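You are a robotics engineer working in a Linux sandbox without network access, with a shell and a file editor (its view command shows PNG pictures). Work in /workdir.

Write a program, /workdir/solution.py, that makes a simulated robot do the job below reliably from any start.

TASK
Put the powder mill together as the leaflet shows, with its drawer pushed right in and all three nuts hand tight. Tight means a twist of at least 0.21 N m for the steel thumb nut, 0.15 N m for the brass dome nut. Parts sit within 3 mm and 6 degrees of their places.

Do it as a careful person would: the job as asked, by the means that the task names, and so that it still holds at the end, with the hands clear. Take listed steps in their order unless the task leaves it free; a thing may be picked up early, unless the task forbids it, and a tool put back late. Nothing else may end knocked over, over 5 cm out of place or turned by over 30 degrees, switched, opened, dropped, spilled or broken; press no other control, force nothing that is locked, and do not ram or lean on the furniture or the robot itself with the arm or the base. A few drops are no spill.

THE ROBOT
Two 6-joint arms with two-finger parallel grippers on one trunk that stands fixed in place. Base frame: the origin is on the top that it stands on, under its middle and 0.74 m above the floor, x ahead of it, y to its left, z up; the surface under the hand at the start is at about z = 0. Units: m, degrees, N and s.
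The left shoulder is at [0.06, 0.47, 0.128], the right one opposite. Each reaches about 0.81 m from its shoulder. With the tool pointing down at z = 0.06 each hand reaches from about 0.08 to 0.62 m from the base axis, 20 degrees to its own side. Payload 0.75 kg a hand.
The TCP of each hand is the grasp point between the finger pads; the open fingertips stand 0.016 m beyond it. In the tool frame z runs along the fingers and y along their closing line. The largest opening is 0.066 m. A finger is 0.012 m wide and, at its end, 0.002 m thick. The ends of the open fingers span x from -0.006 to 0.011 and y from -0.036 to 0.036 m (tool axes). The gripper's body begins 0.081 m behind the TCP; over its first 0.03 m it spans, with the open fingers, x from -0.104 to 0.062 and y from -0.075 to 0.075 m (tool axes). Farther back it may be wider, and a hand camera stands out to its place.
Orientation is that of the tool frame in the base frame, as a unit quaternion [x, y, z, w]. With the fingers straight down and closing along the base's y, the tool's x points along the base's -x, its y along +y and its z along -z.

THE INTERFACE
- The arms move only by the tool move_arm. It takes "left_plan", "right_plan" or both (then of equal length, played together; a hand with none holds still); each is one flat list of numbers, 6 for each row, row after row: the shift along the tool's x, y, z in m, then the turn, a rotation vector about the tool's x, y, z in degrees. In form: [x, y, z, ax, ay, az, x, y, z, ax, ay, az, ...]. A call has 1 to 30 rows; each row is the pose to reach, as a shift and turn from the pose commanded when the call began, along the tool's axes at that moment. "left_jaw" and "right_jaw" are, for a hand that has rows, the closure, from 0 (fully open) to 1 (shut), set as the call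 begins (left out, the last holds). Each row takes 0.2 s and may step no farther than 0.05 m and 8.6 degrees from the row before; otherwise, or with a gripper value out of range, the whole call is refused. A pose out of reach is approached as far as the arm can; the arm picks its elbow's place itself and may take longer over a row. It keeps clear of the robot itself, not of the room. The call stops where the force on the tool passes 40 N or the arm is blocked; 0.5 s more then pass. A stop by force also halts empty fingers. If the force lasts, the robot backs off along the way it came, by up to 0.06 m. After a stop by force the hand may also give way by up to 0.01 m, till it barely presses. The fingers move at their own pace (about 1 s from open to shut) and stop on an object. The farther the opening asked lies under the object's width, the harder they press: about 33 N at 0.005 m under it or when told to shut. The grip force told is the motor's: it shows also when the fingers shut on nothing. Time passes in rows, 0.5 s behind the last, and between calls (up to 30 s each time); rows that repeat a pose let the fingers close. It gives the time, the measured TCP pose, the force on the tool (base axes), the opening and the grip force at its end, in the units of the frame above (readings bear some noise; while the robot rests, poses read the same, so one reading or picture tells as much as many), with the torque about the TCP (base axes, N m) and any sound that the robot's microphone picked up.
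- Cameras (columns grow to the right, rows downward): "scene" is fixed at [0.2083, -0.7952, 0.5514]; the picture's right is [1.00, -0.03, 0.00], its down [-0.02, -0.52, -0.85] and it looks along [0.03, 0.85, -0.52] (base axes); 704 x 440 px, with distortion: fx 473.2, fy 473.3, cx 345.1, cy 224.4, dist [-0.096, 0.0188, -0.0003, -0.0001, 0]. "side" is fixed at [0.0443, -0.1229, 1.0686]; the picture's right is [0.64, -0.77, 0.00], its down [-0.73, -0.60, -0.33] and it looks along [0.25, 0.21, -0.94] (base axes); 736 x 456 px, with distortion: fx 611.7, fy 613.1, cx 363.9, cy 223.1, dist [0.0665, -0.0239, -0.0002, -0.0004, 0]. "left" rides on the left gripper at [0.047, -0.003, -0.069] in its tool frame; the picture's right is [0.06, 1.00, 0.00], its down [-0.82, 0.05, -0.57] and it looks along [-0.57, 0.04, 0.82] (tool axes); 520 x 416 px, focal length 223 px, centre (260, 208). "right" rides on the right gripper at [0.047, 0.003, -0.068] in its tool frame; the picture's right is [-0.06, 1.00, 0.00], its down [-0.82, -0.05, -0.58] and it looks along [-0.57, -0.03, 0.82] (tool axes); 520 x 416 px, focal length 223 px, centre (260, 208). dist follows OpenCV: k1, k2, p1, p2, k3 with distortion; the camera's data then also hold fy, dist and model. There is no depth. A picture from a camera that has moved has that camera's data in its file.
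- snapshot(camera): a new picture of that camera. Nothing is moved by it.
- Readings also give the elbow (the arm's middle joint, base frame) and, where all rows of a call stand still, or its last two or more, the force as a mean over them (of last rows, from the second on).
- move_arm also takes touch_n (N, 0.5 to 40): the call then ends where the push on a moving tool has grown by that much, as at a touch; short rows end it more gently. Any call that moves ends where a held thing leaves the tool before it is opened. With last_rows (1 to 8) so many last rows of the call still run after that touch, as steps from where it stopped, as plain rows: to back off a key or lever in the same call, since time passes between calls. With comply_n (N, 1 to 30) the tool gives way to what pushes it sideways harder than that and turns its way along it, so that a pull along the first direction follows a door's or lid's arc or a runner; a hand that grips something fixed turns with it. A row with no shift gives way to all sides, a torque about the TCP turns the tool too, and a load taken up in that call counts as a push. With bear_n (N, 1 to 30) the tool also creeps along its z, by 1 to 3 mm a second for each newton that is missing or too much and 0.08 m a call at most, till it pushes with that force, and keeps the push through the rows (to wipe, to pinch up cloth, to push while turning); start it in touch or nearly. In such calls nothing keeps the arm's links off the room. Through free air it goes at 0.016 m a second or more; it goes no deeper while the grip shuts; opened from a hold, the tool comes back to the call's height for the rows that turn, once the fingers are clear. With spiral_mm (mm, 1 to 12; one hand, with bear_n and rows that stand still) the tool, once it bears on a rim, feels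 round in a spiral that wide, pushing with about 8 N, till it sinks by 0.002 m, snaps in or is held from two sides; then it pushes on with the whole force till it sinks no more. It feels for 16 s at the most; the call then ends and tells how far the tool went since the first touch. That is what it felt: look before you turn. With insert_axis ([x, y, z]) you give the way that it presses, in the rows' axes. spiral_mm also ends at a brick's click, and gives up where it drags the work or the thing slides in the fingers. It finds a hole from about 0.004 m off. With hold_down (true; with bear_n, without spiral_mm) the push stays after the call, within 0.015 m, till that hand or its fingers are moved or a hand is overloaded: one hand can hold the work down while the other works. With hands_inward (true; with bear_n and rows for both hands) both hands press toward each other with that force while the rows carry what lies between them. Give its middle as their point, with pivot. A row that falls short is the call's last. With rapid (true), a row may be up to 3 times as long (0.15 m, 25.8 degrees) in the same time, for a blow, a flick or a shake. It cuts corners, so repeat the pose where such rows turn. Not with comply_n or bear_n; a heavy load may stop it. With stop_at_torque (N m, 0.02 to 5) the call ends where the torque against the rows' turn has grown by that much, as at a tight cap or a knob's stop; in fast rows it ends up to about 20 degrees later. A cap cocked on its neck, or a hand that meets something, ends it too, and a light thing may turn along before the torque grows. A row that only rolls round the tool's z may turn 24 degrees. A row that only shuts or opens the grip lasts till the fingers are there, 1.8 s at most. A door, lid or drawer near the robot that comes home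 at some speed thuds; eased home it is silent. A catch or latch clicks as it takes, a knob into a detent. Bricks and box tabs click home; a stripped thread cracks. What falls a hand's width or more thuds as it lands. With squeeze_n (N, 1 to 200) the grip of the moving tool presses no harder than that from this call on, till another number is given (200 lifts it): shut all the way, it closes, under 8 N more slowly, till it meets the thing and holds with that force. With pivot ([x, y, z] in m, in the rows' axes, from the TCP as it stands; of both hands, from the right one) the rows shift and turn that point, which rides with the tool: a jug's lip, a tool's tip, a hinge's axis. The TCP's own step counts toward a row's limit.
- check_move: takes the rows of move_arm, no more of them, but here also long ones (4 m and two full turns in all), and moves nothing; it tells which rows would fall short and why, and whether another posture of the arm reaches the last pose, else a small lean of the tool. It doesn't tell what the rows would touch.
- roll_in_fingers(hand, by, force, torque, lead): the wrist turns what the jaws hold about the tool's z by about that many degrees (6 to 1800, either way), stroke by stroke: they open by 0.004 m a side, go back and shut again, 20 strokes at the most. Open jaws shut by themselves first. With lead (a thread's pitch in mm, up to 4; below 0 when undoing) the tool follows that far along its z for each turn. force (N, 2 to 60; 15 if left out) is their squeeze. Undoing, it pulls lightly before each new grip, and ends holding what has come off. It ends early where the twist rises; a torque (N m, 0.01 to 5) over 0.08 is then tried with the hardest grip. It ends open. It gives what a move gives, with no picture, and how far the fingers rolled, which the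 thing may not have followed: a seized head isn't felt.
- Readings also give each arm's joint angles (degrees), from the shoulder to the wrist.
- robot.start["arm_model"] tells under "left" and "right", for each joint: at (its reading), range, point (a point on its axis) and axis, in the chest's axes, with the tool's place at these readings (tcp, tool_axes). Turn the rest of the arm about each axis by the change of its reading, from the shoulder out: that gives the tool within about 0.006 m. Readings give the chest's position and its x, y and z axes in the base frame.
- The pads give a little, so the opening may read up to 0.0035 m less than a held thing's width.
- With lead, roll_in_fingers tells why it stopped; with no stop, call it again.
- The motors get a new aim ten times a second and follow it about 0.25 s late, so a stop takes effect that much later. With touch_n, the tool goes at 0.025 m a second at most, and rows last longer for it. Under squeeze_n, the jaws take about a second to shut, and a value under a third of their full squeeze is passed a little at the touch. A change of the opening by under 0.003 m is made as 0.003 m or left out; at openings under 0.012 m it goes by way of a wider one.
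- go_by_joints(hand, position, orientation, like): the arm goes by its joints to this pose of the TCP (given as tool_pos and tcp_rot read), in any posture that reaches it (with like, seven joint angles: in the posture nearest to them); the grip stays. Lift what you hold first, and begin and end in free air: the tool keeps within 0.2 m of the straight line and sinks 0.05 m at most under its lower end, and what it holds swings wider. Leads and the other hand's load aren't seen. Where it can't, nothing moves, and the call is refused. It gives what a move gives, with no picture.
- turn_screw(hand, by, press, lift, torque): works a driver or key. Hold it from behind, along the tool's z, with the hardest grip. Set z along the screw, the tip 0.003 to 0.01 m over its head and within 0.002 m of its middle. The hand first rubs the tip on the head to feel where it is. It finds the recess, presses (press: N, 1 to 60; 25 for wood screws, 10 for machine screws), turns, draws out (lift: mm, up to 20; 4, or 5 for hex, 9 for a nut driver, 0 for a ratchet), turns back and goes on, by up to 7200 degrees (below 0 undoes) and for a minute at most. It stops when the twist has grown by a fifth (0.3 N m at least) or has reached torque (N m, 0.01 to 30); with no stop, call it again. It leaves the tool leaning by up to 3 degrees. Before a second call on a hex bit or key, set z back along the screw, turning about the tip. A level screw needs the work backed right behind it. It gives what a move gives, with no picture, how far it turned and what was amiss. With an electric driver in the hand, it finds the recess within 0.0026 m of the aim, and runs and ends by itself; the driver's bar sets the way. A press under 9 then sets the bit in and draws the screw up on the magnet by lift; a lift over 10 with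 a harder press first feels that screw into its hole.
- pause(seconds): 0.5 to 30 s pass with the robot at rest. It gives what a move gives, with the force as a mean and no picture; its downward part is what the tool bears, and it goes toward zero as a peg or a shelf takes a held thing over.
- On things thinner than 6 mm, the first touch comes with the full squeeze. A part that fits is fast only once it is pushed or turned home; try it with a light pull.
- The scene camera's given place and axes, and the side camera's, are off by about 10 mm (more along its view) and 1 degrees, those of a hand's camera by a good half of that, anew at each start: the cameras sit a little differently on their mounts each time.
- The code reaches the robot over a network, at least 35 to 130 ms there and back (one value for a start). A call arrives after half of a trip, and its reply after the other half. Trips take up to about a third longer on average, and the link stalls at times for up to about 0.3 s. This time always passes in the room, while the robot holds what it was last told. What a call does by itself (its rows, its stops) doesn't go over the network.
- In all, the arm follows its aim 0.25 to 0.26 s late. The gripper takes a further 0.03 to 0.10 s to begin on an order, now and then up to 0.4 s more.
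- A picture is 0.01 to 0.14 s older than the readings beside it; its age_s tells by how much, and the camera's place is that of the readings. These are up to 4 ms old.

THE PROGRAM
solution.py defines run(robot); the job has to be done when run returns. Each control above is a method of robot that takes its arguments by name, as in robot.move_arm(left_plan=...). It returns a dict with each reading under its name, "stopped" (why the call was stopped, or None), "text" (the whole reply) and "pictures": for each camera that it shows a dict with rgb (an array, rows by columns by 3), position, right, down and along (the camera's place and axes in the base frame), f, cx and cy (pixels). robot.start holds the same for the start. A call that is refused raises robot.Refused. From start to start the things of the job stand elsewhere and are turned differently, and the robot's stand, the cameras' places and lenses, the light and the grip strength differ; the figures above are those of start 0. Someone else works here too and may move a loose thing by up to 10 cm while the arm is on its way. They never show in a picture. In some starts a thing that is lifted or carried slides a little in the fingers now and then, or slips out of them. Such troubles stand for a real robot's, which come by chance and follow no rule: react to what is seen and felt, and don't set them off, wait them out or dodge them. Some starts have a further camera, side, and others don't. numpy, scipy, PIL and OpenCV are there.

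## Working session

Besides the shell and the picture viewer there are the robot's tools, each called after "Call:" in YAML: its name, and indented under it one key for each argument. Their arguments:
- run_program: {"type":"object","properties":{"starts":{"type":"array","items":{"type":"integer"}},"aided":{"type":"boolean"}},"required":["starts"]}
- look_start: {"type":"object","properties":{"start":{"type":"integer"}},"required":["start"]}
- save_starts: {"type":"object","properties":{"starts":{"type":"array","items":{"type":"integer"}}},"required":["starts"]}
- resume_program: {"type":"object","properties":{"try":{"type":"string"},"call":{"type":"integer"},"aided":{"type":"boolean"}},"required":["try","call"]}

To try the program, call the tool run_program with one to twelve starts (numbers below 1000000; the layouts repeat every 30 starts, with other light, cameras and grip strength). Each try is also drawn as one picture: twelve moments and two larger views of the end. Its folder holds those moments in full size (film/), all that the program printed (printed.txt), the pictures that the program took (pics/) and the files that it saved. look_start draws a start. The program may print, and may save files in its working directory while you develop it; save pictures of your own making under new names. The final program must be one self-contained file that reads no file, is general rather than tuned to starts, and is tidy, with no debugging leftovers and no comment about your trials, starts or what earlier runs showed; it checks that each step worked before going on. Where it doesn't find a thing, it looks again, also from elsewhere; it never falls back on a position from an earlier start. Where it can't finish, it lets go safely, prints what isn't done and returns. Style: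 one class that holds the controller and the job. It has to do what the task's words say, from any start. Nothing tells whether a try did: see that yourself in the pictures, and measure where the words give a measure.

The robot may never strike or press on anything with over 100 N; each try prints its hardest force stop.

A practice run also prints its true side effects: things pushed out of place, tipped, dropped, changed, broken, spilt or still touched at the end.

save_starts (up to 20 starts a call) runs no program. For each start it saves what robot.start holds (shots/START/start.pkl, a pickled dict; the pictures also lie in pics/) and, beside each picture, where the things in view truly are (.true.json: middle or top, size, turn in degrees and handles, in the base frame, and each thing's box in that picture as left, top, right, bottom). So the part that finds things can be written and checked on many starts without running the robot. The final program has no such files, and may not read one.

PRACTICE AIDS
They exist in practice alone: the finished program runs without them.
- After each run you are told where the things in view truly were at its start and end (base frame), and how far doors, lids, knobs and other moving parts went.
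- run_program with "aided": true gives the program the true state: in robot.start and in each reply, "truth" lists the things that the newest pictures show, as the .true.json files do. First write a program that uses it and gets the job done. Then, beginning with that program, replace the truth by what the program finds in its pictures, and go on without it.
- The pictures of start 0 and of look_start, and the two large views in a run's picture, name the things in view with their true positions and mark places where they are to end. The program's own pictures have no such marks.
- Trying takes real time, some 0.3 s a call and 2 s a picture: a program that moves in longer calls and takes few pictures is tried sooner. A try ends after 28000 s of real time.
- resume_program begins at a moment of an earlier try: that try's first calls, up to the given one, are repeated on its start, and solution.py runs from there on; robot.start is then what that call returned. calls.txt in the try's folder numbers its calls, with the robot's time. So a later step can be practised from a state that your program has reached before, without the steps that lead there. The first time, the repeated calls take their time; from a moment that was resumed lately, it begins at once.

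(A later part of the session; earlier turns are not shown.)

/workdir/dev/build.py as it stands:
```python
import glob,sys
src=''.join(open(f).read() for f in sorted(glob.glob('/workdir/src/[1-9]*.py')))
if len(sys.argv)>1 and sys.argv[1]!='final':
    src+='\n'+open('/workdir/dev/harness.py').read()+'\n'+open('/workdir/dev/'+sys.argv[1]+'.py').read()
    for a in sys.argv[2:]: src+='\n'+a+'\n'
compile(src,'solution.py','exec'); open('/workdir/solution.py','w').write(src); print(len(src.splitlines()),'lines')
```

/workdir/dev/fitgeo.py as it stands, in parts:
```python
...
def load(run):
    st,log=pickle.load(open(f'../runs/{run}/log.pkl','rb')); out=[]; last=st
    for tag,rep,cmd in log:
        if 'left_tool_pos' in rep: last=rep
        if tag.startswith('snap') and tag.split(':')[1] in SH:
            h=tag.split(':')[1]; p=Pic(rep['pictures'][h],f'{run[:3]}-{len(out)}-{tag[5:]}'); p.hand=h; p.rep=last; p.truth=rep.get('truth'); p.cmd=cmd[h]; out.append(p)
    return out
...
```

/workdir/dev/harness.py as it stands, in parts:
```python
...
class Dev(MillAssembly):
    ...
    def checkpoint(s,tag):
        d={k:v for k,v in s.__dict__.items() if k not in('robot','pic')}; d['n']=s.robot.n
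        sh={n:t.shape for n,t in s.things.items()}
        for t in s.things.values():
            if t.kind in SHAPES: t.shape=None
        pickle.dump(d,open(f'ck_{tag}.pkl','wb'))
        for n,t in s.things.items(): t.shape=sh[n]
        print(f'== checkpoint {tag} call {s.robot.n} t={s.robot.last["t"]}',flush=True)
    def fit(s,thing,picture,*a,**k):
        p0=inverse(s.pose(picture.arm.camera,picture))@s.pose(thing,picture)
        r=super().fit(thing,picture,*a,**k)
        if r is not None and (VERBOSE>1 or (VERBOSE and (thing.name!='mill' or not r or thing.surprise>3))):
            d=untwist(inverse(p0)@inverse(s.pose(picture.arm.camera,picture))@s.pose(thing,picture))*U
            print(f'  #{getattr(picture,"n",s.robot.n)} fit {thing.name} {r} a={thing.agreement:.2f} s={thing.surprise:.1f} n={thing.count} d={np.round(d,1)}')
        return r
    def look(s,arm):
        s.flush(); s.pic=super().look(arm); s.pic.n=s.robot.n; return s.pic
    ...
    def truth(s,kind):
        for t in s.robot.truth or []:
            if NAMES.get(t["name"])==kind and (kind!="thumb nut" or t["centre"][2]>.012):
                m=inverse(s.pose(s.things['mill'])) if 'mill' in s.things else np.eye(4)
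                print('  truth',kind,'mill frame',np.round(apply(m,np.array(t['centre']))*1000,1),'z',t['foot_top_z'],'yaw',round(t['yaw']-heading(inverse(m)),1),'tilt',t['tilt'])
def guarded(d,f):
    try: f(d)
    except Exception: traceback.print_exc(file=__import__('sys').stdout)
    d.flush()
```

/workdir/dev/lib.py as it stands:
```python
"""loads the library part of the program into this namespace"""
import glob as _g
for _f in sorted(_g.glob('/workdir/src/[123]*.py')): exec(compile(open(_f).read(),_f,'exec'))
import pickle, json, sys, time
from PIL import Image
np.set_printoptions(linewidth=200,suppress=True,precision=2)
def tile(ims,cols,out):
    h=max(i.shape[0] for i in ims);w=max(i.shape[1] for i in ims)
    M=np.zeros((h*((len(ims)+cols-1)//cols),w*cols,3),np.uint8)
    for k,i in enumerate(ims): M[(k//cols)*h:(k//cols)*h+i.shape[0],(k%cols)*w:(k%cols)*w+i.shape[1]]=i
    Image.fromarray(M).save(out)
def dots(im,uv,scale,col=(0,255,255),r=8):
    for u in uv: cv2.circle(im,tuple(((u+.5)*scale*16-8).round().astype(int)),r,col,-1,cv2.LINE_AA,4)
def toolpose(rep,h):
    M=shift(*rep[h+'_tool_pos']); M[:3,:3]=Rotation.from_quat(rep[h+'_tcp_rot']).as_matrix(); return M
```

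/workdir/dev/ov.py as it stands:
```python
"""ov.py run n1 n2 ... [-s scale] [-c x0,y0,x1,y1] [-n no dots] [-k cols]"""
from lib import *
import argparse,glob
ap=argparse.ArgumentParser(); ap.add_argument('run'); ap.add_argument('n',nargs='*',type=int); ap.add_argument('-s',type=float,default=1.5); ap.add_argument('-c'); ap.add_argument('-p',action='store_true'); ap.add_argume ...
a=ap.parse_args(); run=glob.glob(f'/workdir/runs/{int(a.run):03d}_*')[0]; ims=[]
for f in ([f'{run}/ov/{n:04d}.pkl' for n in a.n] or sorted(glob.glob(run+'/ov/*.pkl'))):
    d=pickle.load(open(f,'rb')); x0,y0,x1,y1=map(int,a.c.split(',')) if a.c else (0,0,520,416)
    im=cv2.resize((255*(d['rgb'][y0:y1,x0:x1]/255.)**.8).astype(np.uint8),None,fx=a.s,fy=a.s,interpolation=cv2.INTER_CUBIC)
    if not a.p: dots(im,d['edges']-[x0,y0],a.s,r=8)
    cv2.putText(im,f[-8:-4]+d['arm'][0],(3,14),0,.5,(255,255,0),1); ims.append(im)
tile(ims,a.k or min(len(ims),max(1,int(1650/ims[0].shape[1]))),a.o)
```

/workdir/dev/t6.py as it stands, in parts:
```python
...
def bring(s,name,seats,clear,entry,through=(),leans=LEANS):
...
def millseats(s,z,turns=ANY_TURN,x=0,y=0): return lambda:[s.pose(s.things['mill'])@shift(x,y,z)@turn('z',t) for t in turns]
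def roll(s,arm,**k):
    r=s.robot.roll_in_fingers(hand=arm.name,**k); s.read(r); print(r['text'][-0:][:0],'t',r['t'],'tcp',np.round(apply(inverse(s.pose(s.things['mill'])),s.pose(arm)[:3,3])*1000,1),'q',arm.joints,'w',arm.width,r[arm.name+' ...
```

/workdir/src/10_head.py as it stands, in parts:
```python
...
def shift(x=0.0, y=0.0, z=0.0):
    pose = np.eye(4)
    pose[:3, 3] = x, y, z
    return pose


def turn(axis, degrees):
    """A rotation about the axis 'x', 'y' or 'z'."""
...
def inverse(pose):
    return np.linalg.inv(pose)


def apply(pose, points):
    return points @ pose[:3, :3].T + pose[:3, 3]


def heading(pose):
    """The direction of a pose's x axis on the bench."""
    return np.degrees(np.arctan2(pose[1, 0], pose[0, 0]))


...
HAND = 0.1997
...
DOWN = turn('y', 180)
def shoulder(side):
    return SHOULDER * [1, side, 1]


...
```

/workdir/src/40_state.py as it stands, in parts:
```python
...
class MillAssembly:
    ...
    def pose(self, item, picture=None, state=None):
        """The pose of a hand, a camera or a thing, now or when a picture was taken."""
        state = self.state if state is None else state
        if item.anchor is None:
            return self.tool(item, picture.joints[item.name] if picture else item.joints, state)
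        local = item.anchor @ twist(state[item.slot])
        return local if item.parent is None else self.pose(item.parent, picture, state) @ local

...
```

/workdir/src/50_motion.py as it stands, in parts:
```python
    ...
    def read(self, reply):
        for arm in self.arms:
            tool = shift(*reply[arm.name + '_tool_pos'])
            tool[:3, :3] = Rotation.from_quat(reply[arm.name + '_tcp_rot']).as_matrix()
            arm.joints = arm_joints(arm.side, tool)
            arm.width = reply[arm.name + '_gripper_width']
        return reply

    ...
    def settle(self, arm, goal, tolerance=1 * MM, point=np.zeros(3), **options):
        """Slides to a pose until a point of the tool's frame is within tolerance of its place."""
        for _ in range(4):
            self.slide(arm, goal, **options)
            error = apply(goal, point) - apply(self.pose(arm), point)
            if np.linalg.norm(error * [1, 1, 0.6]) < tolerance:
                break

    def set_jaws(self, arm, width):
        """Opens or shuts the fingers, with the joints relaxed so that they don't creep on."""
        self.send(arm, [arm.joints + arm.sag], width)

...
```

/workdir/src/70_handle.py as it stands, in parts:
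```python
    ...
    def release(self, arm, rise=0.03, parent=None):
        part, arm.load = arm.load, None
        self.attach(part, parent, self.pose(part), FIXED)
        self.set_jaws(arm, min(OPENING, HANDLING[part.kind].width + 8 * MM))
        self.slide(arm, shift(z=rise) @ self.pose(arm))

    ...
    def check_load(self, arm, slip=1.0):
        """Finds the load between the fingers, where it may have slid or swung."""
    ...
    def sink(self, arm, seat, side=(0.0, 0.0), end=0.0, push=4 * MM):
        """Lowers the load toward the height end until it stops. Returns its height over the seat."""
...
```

View /workdir/start0/pics/000_scene.png

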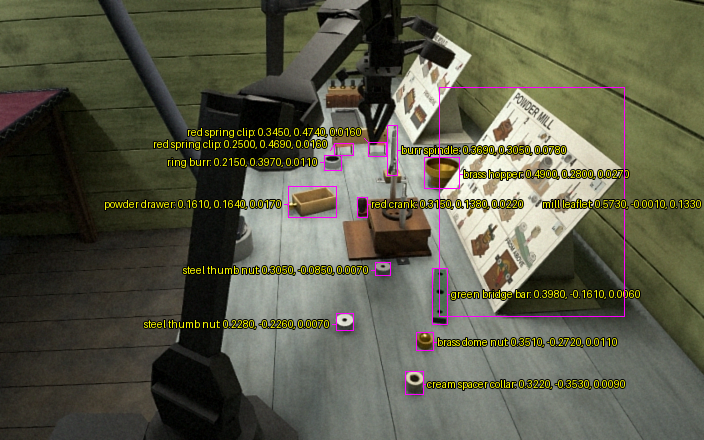

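View /workdir/start0/pics/000_right.png

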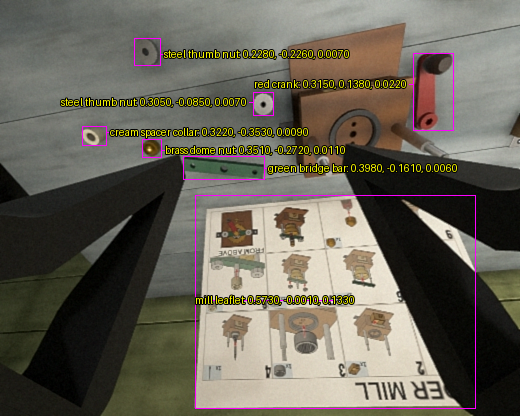

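```bash
cd /workdir/dev; cat > reach.py <<'E'
from lib import *
lay=pickle.load(open('/workdir/tmp/lay.pkl','rb'))
print(lay[2][0])
for k in sorted(lay):
    t=[t for t in lay[k] if t['name']=='burr spindle'][0]
    m=shift(*t['centre'][:2])@turn('z',t['yaw']+90)@shift(-.04,-.275)
    o=[]
    for z in (.195,.215):
      for side in (1,-1):
        tool=shift(m[0,3],m[1,3],z)@DOWN
        r=np.linalg.norm(tool[:3,3]+[0,0,HAND]-shoulder(side)); o.append(round(r,3))
    mi=inverse(m)
    s=' '.join(f"{t['name'].split()[-1] if 'dome' not in t['name'] else 'dome'}({t['centre'][0]*100:.0f},{t['centre'][1]*100:.0f})" for t in lay[k] if t['name'].split()[-1] in('drawer','burr','hopper','bar','collar','crank','nut'))
    print(k,np.round(m[:2,3],3),round(heading(m)),min(o[:2]),min(o[2:]),s)
E
python reach.py; tail -20 ../runs/018_start2/printed.txt; tail -5 ../runs/018_start2/calls.txt
```

```text
{'name': 'powder drawer', 'centre': [0.134, -0.027, 0.017], 'size': [0.056, 0.107, 0.033], 'yaw': -61.0, 'tilt': 0, 'foot_top_z': [0.0, 0.033], 'box': [406, 297, 466, 357]}
0 [0.34 0.03] 3 0.589 0.598 drawer(16,16) burr(22,40) hopper(49,28) bar(40,-16) collar(32,-35) crank(32,14) nut(30,-8) nut(23,-23) dome(35,-27)
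1 [ 0.33 -0.01] -4 0.6 0.609 drawer(23,20) burr(15,33) hopper(40,13) bar(41,-15) collar(44,-30) crank(16,4) nut(16,-7) nut(25,-17) dome(47,-15)
2 [ 0.33 -0.1 ] 4 0.527 0.537 drawer(13,-3) burr(32,4) hopper(44,28) bar(21,-22) collar(15,-13) crank(42,-11) nut(29,-19) nut(32,-24) dome(40,-30)
3 [0.29 0.01] -13 0.579 0.589 drawer(26,20) burr(13,7) hopper(39,17) bar(11,-28) collar(13,-6) crank(30,-14) nut(21,-11) nut(24,-21) dome(12,-20)
4 [ 0.33 -0.01] -5 0.596 0.605 drawer(21,16) burr(44,36) hopper(39,13) bar(15,-18) collar(45,-11) crank(26,-21) nut(20,-0) nut(36,-13) dome(35,-18)
5 [ 0.35 -0.14] 7 0.517 0.528 drawer(22,2) burr(37,23) hopper(41,-2) bar(50,-45) collar(22,-13) crank(45,-29) nut(29,-31) nut(24,-25) dome(40,-38)
6 [ 0.3 -0.1] 1 0.52 0.531 drawer(18,2) burr(25,28) hopper(38,6) bar(10,-26) collar(16,-12) crank(34,-20) nut(20,-27) nut(44,-22) dome(34,-38)
7 [0.32 0.04] -4 0.573 0.583 drawer(29,19) burr(34,38) hopper(43,20) bar(24,-10) collar(20,1) crank(10,-20) nut(12,-1) nut(32,-19) dome(34,-26)
8 [0.32 0.03] 5 0.58 0.59 drawer(21,18) burr(41,40) hopper(37,19) bar(18,-31) collar(48,-25) crank(41,-18) nut(28,-7) nut(27,-17) dome(44,-33)
9 [0.29 0.  ] -9 0.587 0.597 drawer(32,20) burr(19,28) hopper(6,28) bar(14,-20) collar(38,-16) crank(34,-24) nut(14,6) nut(13,-9) dome(15,-35)
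10 [ 0.3  -0.07] -9 0.539 0.549 drawer(20,11) burr(31,16) hopper(41,6) bar(10,-10) collar(29,-36) crank(39,-8) nut(17,-6) nut(26,-22) dome(21,-36)
11 [ 0.29 -0.03] -13 0.565 0.575 drawer(18,12) burr(17,29) hopper(34,9) bar(14,-18) collar(35,-9) crank(42,-6) nut(38,-16) nut(29,-16) dome(27,-36)
12 [ 0.33 -0.02] -2 0.592 0.601 drawer(43,16) burr(39,33) hopper(16,-2) bar(18,-20) collar(36,-25) crank(30,-35) nut(27,-10) nut(39,-16) dome(32,-19)
13 [ 0.29 -0.06] -8 0.542 0.553 drawer(12,15) burr(29,33) hopper(32,6) bar(20,-21) collar(20,-37) crank(12,-0) nut(33,-20) nut(34,-28) dome(44,-38)
14 [ 0.32 -0.1 ] 1 0.523 0.534 drawer(16,2) burr(20,13) hopper(32,3) bar(13,-13) collar(28,-42) crank(39,-43) nut(10,-24) nut(34,-31) dome(45,-31)
15 [ 0.34 -0.18] 13 0.482 0.493 drawer(16,-13) burr(40,0) hopper(19,8) bar(26,-45) collar(48,-55) crank(42,-13) nut(33,-32) nut(46,-39) dome(41,-55)
16 [0.34 0.01] 8 0.599 0.608 drawer(24,16) burr(45,33) hopper(11,13) bar(13,-20) collar(48,-9) crank(19,-7) nut(29,-8) nut(43,-19) dome(49,-24)
17 [ 0.34 -0.07] 4 0.56 0.57 drawer(19,4) burr(44,-9) hopper(38,11) bar(26,-23) collar(46,-26) crank(18,-8) nut(31,-16) nut(36,-24) dome(35,-30)
18 [ 0.33 -0.06] 1 0.558 0.568 drawer(24,10) burr(27,23) hopper(44,-2) bar(7,-21) collar(28,-27) crank(16,-1) nut(21,-9) nut(20,-20) dome(48,-30)
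19 [0.31 0.03] -4 0.57 0.58 drawer(24,17) burr(46,30) hopper(42,9) bar(13,-7) collar(43,-16) crank(13,-22) nut(35,-11) nut(21,-14) dome(20,-32)
20 [ 0.35 -0.26] 12 0.447 0.46 drawer(21,-11) burr(16,-4) hopper(40,-7) bar(27,-41) collar(19,-29) crank(44,-28) nut(40,-40) nut(51,-42) dome(57,-48)
21 [ 0.35 -0.01] -2 0.6 0.609 drawer(22,12) burr(53,25) hopper(46,-3) bar(36,-34) collar(10,-2) crank(15,-26) nut(42,-12) nut(29,-15) dome(46,-20)
22 [ 0.31 -0.01] 2 0.587 0.597 drawer(26,17) burr(12,3) hopper(18,34) bar(9,-10) collar(47,-29) crank(20,-37) nut(22,-12) nut(37,-23) dome(56,-30)
23 [ 0.3  -0.05] -3 0.557 0.567 drawer(15,1) burr(9,19) hopper(37,12) bar(39,-1) collar(14,-12) crank(42,-30) nut(28,-25) nut(26,-36) dome(26,-43)
24 [ 0.33 -0.16] 10 0.488 0.5 drawer(24,-3) burr(13,-5) hopper(44,19) bar(34,-48) collar(18,-18) crank(45,-36) nut(44,-18) nut(37,-35) dome(39,-53)
25 [ 0.32 -0.04] -1 0.569 0.578 drawer(21,6) burr(31,35) hopper(43,0) bar(42,-26) collar(38,-43) crank(13,-12) nut(24,-16) nut(42,-12) dome(27,-37)
26 [ 0.34 -0.17] 9 0.495 0.506 drawer(15,-12) burr(44,8) hopper(28,-3) bar(18,-31) collar(38,-38) crank(47,-15) nut(27,-26) nut(28,-35) dome(49,-51)
27 [0.34 0.01] 0 0.601 0.61 drawer(20,17) burr(21,-5) hopper(44,9) bar(38,-32) collar(22,-31) crank(39,-14) nut(22,3) nut(19,-20) dome(48,-20)
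28 [ 0.3  -0.01] -10 0.583 0.592 drawer(20,16) burr(22,28) hopper(35,16) bar(9,-22) collar(23,-36) crank(33,-16) nut(12,-2) nut(26,-19) dome(15,-37)
29 [ 0.33 -0.17] 12 0.485 0.497 drawer(11,-9) burr(21,-26) hopper(34,1) bar(27,-43) collar(41,-18) crank(45,-52) nut(41,-30) nut(32,-33) dome(48,-37)
  #259 fit crank True a=0.60 s=0.5 n=368 d=[-0.3  0.1  0.   0.  -0.   0. ]
   grip crank 0.0234 [ 0.36 -1.42 -0.42 -0.22  0.09  0.39]
  #263 fit crank True a=0.59 s=2.2 n=303 d=[ 0.5 -0.4  2.  -1.  -0.4  0.7]
  truth crank mill frame [ 85.6 -11.5  45. ] z [0.022, 0.068] yaw -110.2 tilt 1
   est [424.02 -69.5   21.52] 2.413559357827164
  #266 fit crank True a=0.60 s=1.2 n=310 d=[-0.1 -0.2  0.6 -0.8  0.4  0.3]
  #271 fit crank True a=0.57 s=0.9 n=313 d=[-0.2 -0.1  0.1 -0.4  0.5  0.1]
  truth crank mill frame [ 14.8 -34.3 216. ] z [0.194, 0.239] yaw -63.3 tilt 1
[-0.3 -2.9 34.7 -1.   0.5 -0.2]
  #276 fit crank True a=0.60 s=0.6 n=310 d=[ 0.  -0.1  0.1 -0.3 -0.2  0. ]
== checkpoint crankhover call 276 t=364.2
   sink [ 0.1  0.9 18.  -0.   0.  -0. ] 18.2 [0.6, -4.0, 6.1]
   sink [ 0.3  0.3 12.2  0.1 -0.   0.1] 13.2 [2.0, -4.4, 5.3]
   sink [ 0.5 -0.2  7.8  0.1 -0.1 -0.1] 8.2 [1.6, -4.4, 7.3]
   sink [ 0.4 -0.1  5.8  0.3 -0.1  0.1] 3.2 [2.4, -2.3, 9.8]
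   sink [ 0.7  0.1  2.2 -0.4 -0.5  0.2] -1.8 [2.2, -6.7, 12.3]
  #282 fit crank True a=0.59 s=0.6 n=294 d=[ 0.1 -0.1  0.1 -0.4  0.2  0. ]
  truth crank mill frame [ 16.8 -33.5 184. ] z [0.161, 0.207] yaw -62.3 tilt 2
  truth spindle mill frame [  0.3  -0.1 120. ] z [0.05, 0.191] yaw 57.7 tilt 0
== checkpoint cranksunk call 282 t=370.0
278 366.6 s move_arm
279 367.6 s move_arm
280 368.6 s move_arm
281 370.0 s move_arm
282 370.1 s snapshot
```

```bash
cd /workdir/dev; cat t4.py t5.py; python - <<'E'
import pickle
d=pickle.load(open('/workdir/shots/2/start.pkl','rb'))
for j in d['arm_model']['right']['joints'] if 'joints' in d['arm_model']['right'] else d['arm_model']['right']: print(j)
E
grep -v "fit" ../runs/017_start2/printed.txt | cut -c1-220 | tail -40
```

```text
def where(s,part,seat):
    d=untwist(inverse(seat)@s.pose(part))*U; return np.round(d,1)
def bring(s,name,seats,clear,entry,through=(),leans=LEANS):
    part=s.things[name]
    plan=s.plan_move(part,seats(),clear+.004,leans,through); print(name,plan.arm.name,round(plan.cost,1),plan.lean,plan.turn,plan.seat)
    arm=plan.arm
    assert s.pick(part,plan); s.slide(arm,shift(z=.035)@s.pose(arm)); s.fit(part,s.look(arm)); s.truth(part.kind); print('   est',s.pose(part)[:3,3]*1000,tilt(s.pose(part)))
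    seat=lambda:seats()[plan.seat]
    s.travel(arm,s.carry(arm,seat()@shift(z=clear))); s.fit(part,s.look(arm))
    s.hover(arm,seat,entry+.004); s.truth(part.kind); print(where(s,part,seat()))
    return arm,part,seat
def finish(s,arm,part,seat,doubt,rise=.03):
    s.fit(part,s.look(arm)); s.truth(part.kind); print(where(s,part,seat()))
    s.release(arm,rise,parent=s.things['mill']); s.loosen(part,doubt); s.fit(part,s.look(arm)); s.truth(part.kind); print(where(s,part,seat()))
    s.checkpoint(part.name.replace(' ',''))
def millseats(s,z,turns=ANY_TURN,x=0,y=0): return lambda:[s.pose(s.things['mill'])@shift(x,y,z)@turn('z',t) for t in turns]
def job(s):
    arm,part,seat=bring(s,'spindle',millseats(s,.049),.045,.013,['ring burr'])
    s.hover(arm,seat,.016); s.truth('spindle'); print(where(s,part,seat()))
    s.checkpoint('spindlehover')
    s.sink(arm,seat())
    finish(s,arm,part,seat,spread(.5,.5,2,2,2,0),.045)
    arm,part,seat=bring(s,'hopper',millseats(s,.070),.13,.014)
    s.checkpoint('hopperhover')
    s.sink(arm,seat())
    finish(s,arm,part,seat,spread(1,1,2,1,1,0))
def run(robot): guarded(Dev(robot),job)
def where(s,part,seat):
    d=untwist(inverse(seat)@s.pose(part))*U; return np.round(d,1)
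def bring(s,name,seats,clear,entry,through=(),leans=LEANS):
    part=s.things[name]
    plan=s.plan_move(part,seats(),clear+.004,leans,through); print(name,plan.arm.name,round(plan.cost,1),plan.lean,plan.turn,plan.seat)
    arm=plan.arm
    assert s.pick(part,plan); s.slide(arm,shift(z=.035)@s.pose(arm)); s.check_load(arm); s.truth(part.kind); print('   est',s.pose(part)[:3,3]*1000,tilt(s.pose(part)))
    seat=lambda:seats()[plan.seat]
    s.travel(arm,s.carry(arm,seat()@shift(z=clear))); s.check_load(arm)
    s.hover(arm,seat,entry+.004); s.truth(part.kind); print(where(s,part,seat()))
    return arm,part,seat
def finish(s,arm,part,seat,doubt,rise=.03):
    s.check_load(arm); s.truth(part.kind); print(where(s,part,seat()))
    s.release(arm,rise); s.attach(part,s.things['mill'],seat(),doubt); s.fit(part,s.look(arm)); s.truth(part.kind); print(where(s,part,seat()))
    s.checkpoint(part.name.replace(' ',''))
def millseats(s,z,turns=ANY_TURN,x=0,y=0): return lambda:[s.pose(s.things['mill'])@shift(x,y,z)@turn('z',t) for t in turns]
def job(s):
    mill=s.things['mill']; M=s.pose(mill)
    s.attach(s.things['spindle'],mill,M@shift(z=.050)@turn('z',59),spread(.3,.3,0,1,1,0)); s.attach(s.things['hopper'],mill,M@shift(z=.070),spread(.6,.6,0,0,0,0))
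    p=s.look(s.arms[0]); s.fit(s.things['spindle'],p); s.fit(s.things['hopper'],p)
    arm,part,seat=bring(s,'bridge bar',millseats(s,.1325,(90,270)),.066,.058,['spindle'])
    s.loosen(s.things['spindle'],spread(0,0,0,.5,.5,0)); s.fit(s.things['spindle'],s.pic); print('spindle top',apply(inverse(s.pose(mill))@s.pose(s.things['spindle']),np.array([0,0,.141]))*1000)
    s.checkpoint('barhover0')
    s.hover(arm,seat,.05); s.hover(arm,seat,.033);  s.truth('bridge bar'); print(where(s,part,seat()))
    s.checkpoint('barhover')
    s.sink(arm,seat())
    finish(s,arm,part,seat,spread(.6,.6,1,.5,.5,.5),.06)
    arm,part,seat=bring(s,'thumb nut 1',millseats(s,.1445,y=-.052),.03,.012,leans=(0,))
    s.checkpoint('nuthover')
    s.sink(arm,seat())
    s.check_load(arm); s.truth('thumb nut')
    s.checkpoint('nuton')
def run(robot): guarded(Dev(robot),job)
at
range
point
axis
slides
tcp
tool_axes
-0.09559405490015652
  #217 move_arm {'stopped': 'stopped in row 11 (right hand): the torque grew by the amount asked; the commanded pose is now the measured one', 'stopped in row 11 (right hand)': 'the torque grew by the amount asked; the c
roll -70.23077611118791 0.2060162163731508 [(0.142, -57.0)]
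== checkpoint snug call 218 t=294.1
roll -70.3 lag 2.06 tw -0.238 [(0.142, -57.0)] 27.0
roll -68.1 lag 1.83 tw -0.236 [(0.142, -58.0)] 27.6
roll -66.1 lag 1.88 tw -0.186 [(0.142, -59.0)] 26.9
roll -64.0 lag 1.81 tw -0.175 [(0.142, -59.0)] 27.1
roll -61.9 lag 1.69 tw -0.117 [(0.142, -59.0)] 27.4
roll -59.9 lag 1.67 tw -0.151 [(0.142, -59.0)] 27.1
roll -58.2 lag 1.97 tw -0.223 [(0.142, -59.0)] 27.2
roll -56.1 lag 1.89 tw -0.302 [(0.142, -60.0)] 27.2
roll -54.1 lag 1.87 tw -0.277 [(0.142, -61.0)] 26.9
roll -52.6 lag 2.39 tw -0.378 [(0.142, -62.0)] 27.1
roll -45.1 lag 2.82 tw -0.485 [(0.142, -67.0)] 27.6
roll -36.8 lag 2.58 tw -0.473 [(0.142, -69.0)] 27.5
roll -28.7 lag 2.50 tw -0.310 [(0.142, -69.0)] 27.3
roll -21.4 lag 3.22 tw -0.536 [(0.142, -69.0)] 27.2
roll -12.5 lag 2.30 tw -0.324 [(0.142, -69.0)] 27.1
roll -4.9 lag 2.71 tw -0.407 [(0.142, -69.0)] 27.1
```

```bash
cd /workdir/dev; python - <<'E'
import pickle
d=pickle.load(open('/workdir/shots/2/start.pkl','rb'))
print(d['arm_model']['right']['range'])
E
grep -v " fit " ../runs/015_start2/printed.txt | cut -c1-200 | tail -30; ls ../runs/015_start2; cat ../runs/015_start2/calls.txt | tail -42
```

```text
[[-175.0, 175.0], [-104.0, 70.0], [0.0, 0.0], [2.0, 178.0], [-175.0, 175.0], [-105.0, 126.0], [-175.0, 175.0]]
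start t 223.0 tcp [  0.1 -51.8 167.7] roll -0.0 [-0.1  0.6  0.7 -0.3 -0.7  0.3] w 0.0263 27.2 [3.4, 7.4, 23.2] [-0.45, 0.38, 0.01]
turn t 225.0 tcp [ -0.  -52.  166.4] roll 159.4 [-0.1  0.6  0.3 -0.3 -0.3  0.9] w 0.0263 26.7 [1.8, 4.7, 21.0] [-0.25, 0.37, -0.01]
  truth thumb nut mill frame [  0.4 -52.3 156. ] z [0.149, 0.163] yaw 140.7 tilt 0
== checkpoint stroke0 call 176 t=225.0
regrip t 230.8 tcp [  0.6 -51.5 166.6] roll -160.1 [-0.  -1.2 -0.3  0.1 -0.1  0.2] w 0.0268 27.1 [0.9, 2.8, 0.5] [-0.28, -0.06, -0.01]
turn t 234.2 tcp [  0.4 -51.2 166.4] roll 159.4 [-0.  -1.2 -0.4  0.   0.1  0.8] w 0.0265 26.7 [-2.2, -4.5, 0.4] [-0.16, 0.4, 0.02]
  truth thumb nut mill frame [  0.4 -52.3 155. ] z [0.148, 0.162] yaw 174.7 tilt 0
== checkpoint stroke1 call 182 t=234.2
regrip t 240.7 tcp [  0.4 -51.8 165.3] roll -160.0 [-0.  -1.1 -0.7  0.1  0.5  0.2] w 0.0268 27.1 [-5.0, -7.0, -0.9] [0.44, -0.1, 0.06]
turn t 244.1 tcp [  0.5 -51.8 165.7] roll 159.4 [ 0.1 -1.1 -0.6 -0.1  0.3  0.8] w 0.0272 27.0 [0.4, -1.3, -0.3] [-0.06, 0.3, 0.01]
  truth thumb nut mill frame [  0.4 -52.3 154. ] z [0.147, 0.161] yaw -146.3 tilt 0
== checkpoint stroke2 call 188 t=244.1
regrip t 251.0 tcp [ -0.  -52.1 164.9] roll -160.0 [-0.1 -1.3 -0.4  0.1  0.2 -0. ] w 0.0266 26.8 [0.1, -0.6, 0.0] [0.13, 0.03, 0.02]
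turn t 254.9 tcp [  0.4 -52.2 165.1] roll 159.6 [ 0.  -1.2 -0.4  0.1  0.2  0.4] w 0.0263 27.1 [-4.4, -6.3, -1.8] [0.38, -0.29, 0.09]
  truth thumb nut mill frame [  0.4 -52.3 153. ] z [0.146, 0.16] yaw -101.3 tilt 0
== checkpoint stroke3 call 194 t=254.9
regrip t 262.1 tcp [ -0.2 -52.3 164. ] roll -159.2 [-0.1 -1.3 -0.5  0.   0.2 -0.1] w 0.0268 27.0 [-1.2, 0.9, -0.3] [0.08, -0.44, 0.08]
turn t 266.0 tcp [  0.4 -52.4 163.8] roll 159.4 [-0.  -1.3 -0.5  0.   0.3  0.5] w 0.0268 27.1 [-3.7, -5.6, 0.0] [0.31, -0.33, 0.11]
  truth thumb nut mill frame [  0.4 -52.3 151. ] z [0.144, 0.159] yaw -62.3 tilt 0
== checkpoint stroke4 call 201 t=266.0
regrip t 272.4 tcp [  0.4 -52.  161.2] roll -159.5 [-0.  -1.2 -0.6  0.3  0.3 -0.2] w 0.0268 26.7 [0.1, -0.6, -0.1] [-0.06, -0.43, 0.02]
turn t 276.1 tcp [  0.5 -52.  161.2] roll 158.8 [ 0.  -1.3 -0.6  0.2  0.2  0.9] w 0.0268 26.6 [1.4, 3.4, -0.2] [0.03, -0.1, 0.04]
  truth thumb nut mill frame [  0.4 -52.3 150. ] z [0.143, 0.157] yaw -16.3 tilt 0
== checkpoint stroke5 call 207 t=276.1
regrip t 282.6 tcp [  0.  -52.1 159.3] roll -159.9 [-0.1 -1.3 -0.5  0.1  0.2 -0. ] w 0.0265 26.2 [-0.3, 0.1, 0.6] [0.29, -0.17, 0.05]
turn t 285.9 tcp [  0.7 -52.  159.2] roll 159.2 [-0.  -1.3 -0.4  0.2  0.3  0.8] w 0.0263 27.2 [0.8, 1.0, 0.4] [0.3, -0.25, 0.1]
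  truth thumb nut mill frame [  0.4 -52.3 149. ] z [0.142, 0.156] yaw 20.7 tilt 0
== checkpoint stroke6 call 213 t=285.9
regrip t 292.4 tcp [ -0.  -52.3 159.3] roll -159.4 [-0.1 -1.3 -0.5  0.3  0.  -0.3] w 0.0268 26.9 [0.5, 0.1, -0.4] [-0.22, 0.13, -0.04]
calls.txt
ck_stroke0.pkl
ck_stroke1.pkl
ck_stroke2.pkl
ck_stroke3.pkl
ck_stroke4.pkl
ck_stroke5.pkl
ck_stroke6.pkl
film
film.png
ov
pics
printed.txt
solution.py
176 225.0 s snapshot
177 225.9 s move_arm
178 229.3 s move_arm
179 230.1 s move_arm
180 230.8 s move_arm
181 234.2 s move_arm
182 234.3 s snapshot
183 235.2 s move_arm
184 238.6 s move_arm
185 239.4 s move_arm
186 240.7 s move_arm
187 244.1 s move_arm
188 244.2 s snapshot
189 245.6 s move_arm
190 248.9 s move_arm
191 249.7 s move_arm
192 251.0 s move_arm
193 254.9 s move_arm
194 255.0 s snapshot
195 256.4 s move_arm
196 259.8 s move_arm
197 260.5 s move_arm
198 261.3 s move_arm
199 262.1 s move_arm
200 266.0 s move_arm
201 266.0 s snapshot
202 267.4 s move_arm
203 270.8 s move_arm
204 271.6 s move_arm
205 272.4 s move_arm
206 276.1 s move_arm
207 276.2 s snapshot
208 277.1 s move_arm
209 280.5 s move_arm
210 281.3 s move_arm
211 282.6 s move_arm
212 285.9 s move_arm
213 286.0 s snapshot
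214 286.9 s move_arm
215 290.3 s move_arm
216 291.1 s move_arm
217 292.4 s move_arm
```

```bash
cd /workdir/dev; sed -n '/^def job/,$p' ../runs/015_start2/solution.py; sed -n '/^def job/,$p' ../runs/017_start2/solution.py
```

```text
def job(s):
    arm=s.arms[1]; s.slide(arm,s.pose(arm),free=False); show(s,arm,'start')
    for k in range(7):
        s.roll(arm,160-arm.joints[5],stop_at_torque=0.15); show(s,arm,'turn')
        s.look(arm); s.truth('thumb nut'); st=s.robot.last['stopped']
        s.checkpoint(f'stroke{k}')
        if st: break
        s.set_jaws(arm,.037); s.roll(arm,-160-arm.joints[5]); 
        z=[t for t in s.robot.truth if t['name']=='steel thumb nut' and t['centre'][2]>.1][0]['foot_top_z'][0]
        g=s.pose(arm); g[:3,3]=apply(s.pose(s.things['mill']),np.array([0,-.052,z+.0175])); s.settle(arm,g); s.set_jaws(arm,0); show(s,arm,'regrip')
def run(robot): guarded(Dev(robot),job)

RESUME='/workdir/runs/013_start2/ck_nuton.pkl'
def job(s):
    arm=s.arms[1]; s.set_jaws(arm,.037); s.roll(arm,-160-arm.joints[5]); s.set_jaws(arm,0); print(twistof(s,arm))
    s.roll(arm,320,step=11,stop_at_torque=0.1); s.look(arm); print('roll',arm.joints[5],twistof(s,arm),nut(s))
    s.checkpoint('snug')
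    for k in range(16):
        s.roll(arm,2 if k<10 else 8); s.look(arm); print('roll %.1f lag %.2f tw %.3f'%(arm.joints[5],(arm.aim-arm.joints)[5],twistof(s,arm)),nut(s),s.robot.last['right_gripper_force'])
def run(robot): guarded(Dev(robot),job)

RESUME='/workdir/runs/015_start2/ck_stroke6.pkl'
```

```bash
cd /workdir/dev; sed -n '1,/^def roll/p' t6.py | sed '$d' > helpers.py; cat > t8.py <<'E'
exec(open('/workdir/dev/helpers.py').read())
def tr(s,name):
    return [(t['foot_top_z'][0],round(t['yaw'],1),t['tilt']) for t in s.robot.truth if t['name']==name]
def twistof(s,arm): return float(np.dot(s.robot.last[arm.name+'_moment'],s.pose(arm)[:3,2]))
def show(s,arm,tag):
    print(tag,'t',s.robot.last['t'],'tcp',np.round(apply(inverse(s.pose(s.things['mill'])),s.pose(arm)[:3,3])*1000,1),'roll %.1f lag %.2f'%(arm.joints[5],(arm.aim-arm.joints)[5]),'w',arm.width,'tw %.2f'%twistof(s,arm),tr(s,'brass dome nut'),tr(s,'red crank'),tr(s,'burr spindle'))
def job(s):
    arm=s.arms[0]; mill=s.things['mill']; crank=s.things['crank']
    s.release(arm,.05,mill); s.fit(crank,s.look(arm)); s.truth('crank')
    arm,part,seat=bring(s,'dome nut',millseats(s,.178),.03,.014,['spindle'],leans=(0,))
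    s.checkpoint('domehover')
    s.sink(arm,seat()); s.check_load(arm); show(s,arm,'on')
    s.checkpoint('domeon')
    for k in range(9):
        s.roll(arm,160-arm.joints[5],stop_at_torque=0.1); st=s.robot.last['stopped']; s.look(arm); show(s,arm,'turn')
        s.checkpoint(f'stroke{k}')
        if st: break
        s.set_jaws(arm,.034); s.roll(arm,-160-arm.joints[5]); 
        z=tr(s,'brass dome nut')[0][0]
        g=s.pose(arm); g[:3,3]=apply(s.pose(s.things['mill']),np.array([0,0,z+.0175])); s.settle(arm,g); s.set_jaws(arm,0); show(s,arm,'regrip')
def run(robot): guarded(Dev(robot),job)
E
python build.py t8 "RESUME='/workdir/runs/018_start2/ck_cranksunk.pkl'"
```

```text
1072 lines
```

Call:
resume_program:
  try: "018_start2"
  call: 282
  aided: true

```text
start 2: the program ran to its end; ended at 512 s after 94 calls; force stops 0; side effects: mill crank nut is still touched; picture: runs/019_start2/film.png
truly, at the start (base frame, m): powder drawer middle [0.134, -0.027, 0.017], turned -61.0 degrees; ring burr middle [0.322, 0.042, 0.011], turned -147.0 degrees; burr spindle middle [0.346, 0.176, 0.078], turned -86.0 degrees; brass hopper middle [0.44, 0.283, 0.027], turned -1.0 degrees; green bridge bar middle [0.207, -0.223, 0.006], turned -48.0 degrees; cream spacer collar middle [0.15, -0.13, 0.009], turned -96.0 degrees; red crank middle [0.415, -0.107, 0.022], turned -105.0 degrees; steel thumb nut middle [0.287, -0.193, 0.007], turned 0.0 degrees; steel thumb nut middle [0.323, -0.239, 0.007], turned 173.0 degrees; brass dome nut middle [0.4, -0.298, 0.011], turned 16.0 degrees; mould leaflet middle [0.511, 0.625, 0.133], turned -86.0 degrees; pale mould half middle [0.273, 0.432, 0.023], turned 9.0 degrees; red spring clip middle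 [0.318, 0.345, 0.016], turned -91.0 degrees; red spring clip middle [0.224, 0.338, 0.016], turned -79.0 degrees; mill leaflet middle [0.603, -0.105, 0.133], turned -87.0 degrees; dark mould half middle [0.245, 0.781, 0.023], turned 0.0 degrees
truly, at the end (base frame, m): powder drawer middle [0.134, -0.027, 0.017], turned -61.0 degrees; ring burr middle [0.328, -0.1, 0.073], turned -158.0 degrees; burr spindle middle [0.327, -0.1, 0.12], turned -114.0 degrees; brass hopper middle [0.328, -0.101, 0.097], turned 143.0 degrees; green bridge bar middle [0.328, -0.1, 0.136], turned -85.0 degrees; cream spacer collar middle [0.328, -0.1, 0.151], turned -89.0 degrees; red crank middle [0.305, -0.069, 0.182], turned 126.0 degrees; steel thumb nut middle [0.287, -0.193, 0.007], turned 0.0 degrees; steel thumb nut middle [0.332, -0.153, 0.149], turned -57.0 degrees; brass dome nut middle [0.328, -0.101, 0.191], turned -174.0 degrees; pale mould half middle [0.273, 0.432, 0.023], turned 9.0 degrees; mill leaflet middle [0.603, -0.105, 0.133], turned -87.0 degrees; red spring clip middle [0.318, 0.345, 0.016], turned -91.0 degrees; red spring clip middle [0.224, 0.338, 0.016], turned -79.0 degrees; mould leaflet middle [0.511, 0.625, 0.133], turned -86.0 degrees; dark mould half middle [0.245, 0.781, 0.023], turned 0.0 degrees
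 [(0.158, -59.0, 2)] [(0.05, 61.0, 0)]
turn t 417.8 tcp [ -0.4  -0.2 202.3] roll 159.3 lag 0.72 w 0.0239 tw -0.05 [(0.184, -82.0, 0)] [(0.158, 144.0, 2)] [(0.05, -96.0, 0)]
== checkpoint stroke1 call 317 t=417.8
regrip t 424.9 tcp [  0.7   0.5 201.4] roll -159.7 lag -0.03 w 0.0239 tw 0.03 [(0.184, -82.0, 0)] [(0.158, 144.0, 2)] [(0.05, -96.0, 0)]
turn t 428.7 tcp [ -0.1   0.5 201. ] roll 159.3 lag 0.63 w 0.0239 tw -0.03 [(0.183, -40.0, 0)] [(0.158, -18.0, 2)] [(0.05, 102.0, 0)]
== checkpoint stroke2 call 323 t=428.7
regrip t 438.1 tcp [ -0.8  -1.4 199.1] roll -159.7 lag 0.11 w 0.0236 tw -0.05 [(0.183, -41.0, 1)] [(0.157, -18.0, 3)] [(0.05, 102.0, 1)]
turn t 442.7 tcp [  0.4  -2.2 198.7] roll 159.3 lag 0.78 w 0.0236 tw 0.01 [(0.182, -2.0, 1)] [(0.158, -80.0, 2)] [(0.05, 40.0, 1)]
== checkpoint stroke3 call 332 t=442.7
regrip t 451.5 tcp [ -0.6   1.6 202. ] roll -159.5 lag 0.10 w 0.0239 tw 0.03 [(0.182, -2.0, 0)] [(0.159, -80.0, 1)] [(0.05, 40.0, 0)]
turn t 455.3 tcp [ -0.1   0.7 201.4] roll 159.4 lag 0.72 w 0.0236 tw 0.01 [(0.182, 32.0, 0)] [(0.158, 6.0, 2)] [(0.05, 126.0, 0)]
== checkpoint stroke4 call 341 t=455.3
regrip t 464.5 tcp [ -1.7   0.8 197.6] roll -159.9 lag 0.12 w 0.0241 tw 0.02 [(0.182, 32.0, 0)] [(0.158, 5.0, 2)] [(0.05, 125.0, 1)]
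turn t 467.9 tcp [ -0.   -0.1 197.8] roll 159.5 lag 0.64 w 0.0239 tw -0.07 [(0.182, 69.0, 0)] [(0.158, -158.0, 2)] [(0.05, -38.0, 0)]
== checkpoint stroke5 call 350 t=467.9
regrip t 477.1 tcp [ -0.2  -0.1 198.6] roll -159.3 lag 0.17 w 0.0239 tw -0.01 [(0.182, 70.0, 0)] [(0.158, -158.0, 2)] [(0.05, -38.0, 0)]
turn t 480.5 tcp [ -0.2   0.2 198.7] roll 159.5 lag 0.70 w 0.0236 tw -0.04 [(0.181, 116.0, 0)] [(0.159, 36.0, 2)] [(0.05, 156.0, 0)]
== checkpoint stroke6 call 359 t=480.5
regrip t 487.6 tcp [ -0.    0.3 198.3] roll -159.9 lag 0.06 w 0.0239 tw 0.06 [(0.181, 117.0, 1)] [(0.157, 37.0, 3)] [(0.05, 157.0, 1)]
turn t 491.9 tcp [  0.9   0.  198.3] roll 159.5 lag 0.57 w 0.0238 tw -0.02 [(0.181, 150.0, 1)] [(0.159, -70.0, 2)] [(0.05, 50.0, 1)]
== checkpoint stroke7 call 365 t=491.9
regrip t 499.1 tcp [  0.1  -0.3 199.7] roll -159.3 lag 0.01 w 0.0239 tw 0.03 [(0.181, 150.0, 0)] [(0.158, -70.0, 2)] [(0.05, 50.0, 0)]
turn t 504.9 tcp [  0.   -0.  199.8] roll 159.3 lag 0.75 w 0.0239 tw -0.05 [(0.18, -174.0, 0)] [(0.158, 126.0, 2)] [(0.05, -114.0, 0)]
== checkpoint stroke8 call 372 t=504.9
regrip t 511.8 tcp [ -0.3  -0.3 196.6] roll -159.9 lag 0.10 w 0.0241 tw 0.03 [(0.18, -174.0, 0)] [(0.158, 126.0, 2)] [(0.05, -114.0, 0)]
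```

```bash
cd /workdir/dev; cut -c1-230 ../runs/019_start2/printed.txt | head -40; python ov.py 19 -s 1 -k 4 -p 2>&1; ls ../runs/019_start2/ov
```

```text
  #285 fit crank True a=0.48 s=1.3 n=334 d=[ 0.1 -0.3 -0.   0.1 -0.  -0.1]
  truth crank mill frame [ 17.8 -33.5 182. ] z [0.158, 0.205] yaw -62.3 tilt 2
dome nut right 3.7 0 15 6
  #289 fit dome nut True a=0.66 s=0.4 n=94 d=[ 0.5  0.8  0.2 -0.  -0.   0. ]
  #291 fit dome nut True a=0.61 s=0.7 n=121 d=[-0.1 -0.2  0.3 -0.  -0.   0. ]
   grip dome nut 0.0234 [-0.29  0.3   1.45 -0.11  0.18 -0.12]
  #298 fit dome nut True a=0.64 s=1.6 n=92 d=[0.5 0.1 1.5 0.6 0.8 0. ]
  truth dome nut mill frame [  60.5 -202.1   45. ] z [0.034, 0.056] yaw 11.8 tilt 0
   est [ 401.78 -298.02   35.39] 0.916855401209908
  #300 fit dome nut True a=0.66 s=0.5 n=94 d=[-0.1  0.   0.3 -0.2  0.1  0. ]
  #305 fit dome nut True a=0.61 s=0.3 n=94 d=[ 0.   0.   0.1  0.  -0.2  0. ]
  truth dome nut mill frame [  1.4   0.8 204. ] z [0.193, 0.215] yaw 74.8 tilt 1
[ 0.3 -1.4 15.9 -0.1  0.2  0.1]
== checkpoint domehover call 305 t=399.6
   sink [-0.4  0.5  8.8  0.1 -0.  -0.1] 10.9 [11.9, 17.6, 5.0]
   sink [-0.3  0.   7.7 -0.  -0.4 -0.2] 5.9 [6.0, 11.3, 15.8]
   sink [ 0.1  0.2  7.6 -0.5 -0.9 -0. ] 0.9 [9.0, 10.5, 18.7]
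  #309 fit dome nut True a=0.54 s=1.2 n=93 d=[-0.3  0.   0.2  0.2  2.1 -0. ]
on t 403.3 tcp [ -0.2  -0.8 199.8] roll -40.2 lag -0.04 w 0.0234 tw 0.03 [(0.185, 79.0, 0)] [(0.158, -58.0, 2)] [(0.05, 62.0, 0)]
== checkpoint domeon call 309 t=403.3
turn t 407.6 tcp [ -0.2   0.4 198.8] roll 159.7 lag 0.25 w 0.0234 tw -0.01 [(0.184, -121.0, 0)] [(0.158, -59.0, 2)] [(0.05, 61.0, 0)]
== checkpoint stroke0 call 311 t=407.6
regrip t 414.1 tcp [ -0.5  -0.3 202.8] roll -159.5 lag 0.06 w 0.0239 tw 0.02 [(0.184, -120.0, 0)] [(0.158, -59.0, 2)] [(0.05, 61.0, 0)]
turn t 417.8 tcp [ -0.4  -0.2 202.3] roll 159.3 lag 0.72 w 0.0239 tw -0.05 [(0.184, -82.0, 0)] [(0.158, 144.0, 2)] [(0.05, -96.0, 0)]
== checkpoint stroke1 call 317 t=417.8
regrip t 424.9 tcp [  0.7   0.5 201.4] roll -159.7 lag -0.03 w 0.0239 tw 0.03 [(0.184, -82.0, 0)] [(0.158, 144.0, 2)] [(0.05, -96.0, 0)]
turn t 428.7 tcp [ -0.1   0.5 201. ] roll 159.3 lag 0.63 w 0.0239 tw -0.03 [(0.183, -40.0, 0)] [(0.158, -18.0, 2)] [(0.05, 102.0, 0)]
== checkpoint stroke2 call 323 t=428.7
regrip t 438.1 tcp [ -0.8  -1.4 199.1] roll -159.7 lag 0.11 w 0.0236 tw -0.05 [(0.183, -41.0, 1)] [(0.157, -18.0, 3)] [(0.05, 102.0, 1)]
turn t 442.7 tcp [  0.4  -2.2 198.7] roll 159.3 lag 0.78 w 0.0236 tw 0.01 [(0.182, -2.0, 1)] [(0.158, -80.0, 2)] [(0.05, 40.0, 1)]
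== checkpoint stroke3 call 332 t=442.7
regrip t 451.5 tcp [ -0.6   1.6 202. ] roll -159.5 lag 0.10 w 0.0239 tw 0.03 [(0.182, -2.0, 0)] [(0.159, -80.0, 1)] [(0.05, 40.0, 0)]
turn t 455.3 tcp [ -0.1   0.7 201.4] roll 159.4 lag 0.72 w 0.0236 tw 0.01 [(0.182, 32.0, 0)] [(0.158, 6.0, 2)] [(0.05, 126.0, 0)]
== checkpoint stroke4 call 341 t=455.3
regrip t 464.5 tcp [ -1.7   0.8 197.6] roll -159.9 lag 0.12 w 0.0241 tw 0.02 [(0.182, 32.0, 0)] [(0.158, 5.0, 2)] [(0.05, 125.0, 1)]
turn t 467.9 tcp [ -0.   -0.1 197.8] roll 159.5 lag 0.64 w 0.0239 tw -0.07 [(0.182, 69.0, 0)] [(0.158, -158.0, 2)] [(0.05, -38.0, 0)]
== checkpoint stroke5 call 350 t=467.9
regrip t 477.1 tcp [ -0.2  -0.1 198.6] roll -159.3 lag 0.17 w 0.0239 tw -0.01 [(0.182, 70.0, 0)] [(0.158, -158.0, 2)] [(0.05, -38.0, 0)]
turn t 480.5 tcp [ -0.2   0.2 198.7] roll 159.5 lag 0.70 w 0.0236 tw -0.04 [(0.181, 116.0, 0)] [(0.159, 36.0, 2)] [(0.05, 156.0, 0)]
== checkpoint stroke6 call 359 t=480.5
0285.pkl
0289.pkl
0291.pkl
0298.pkl
0300.pkl
0305.pkl
0309.pkl
0311.pkl
0317.pkl
0323.pkl
0332.pkl
0341.pkl
0350.pkl
0359.pkl
0365.pkl
0372.pkl
```

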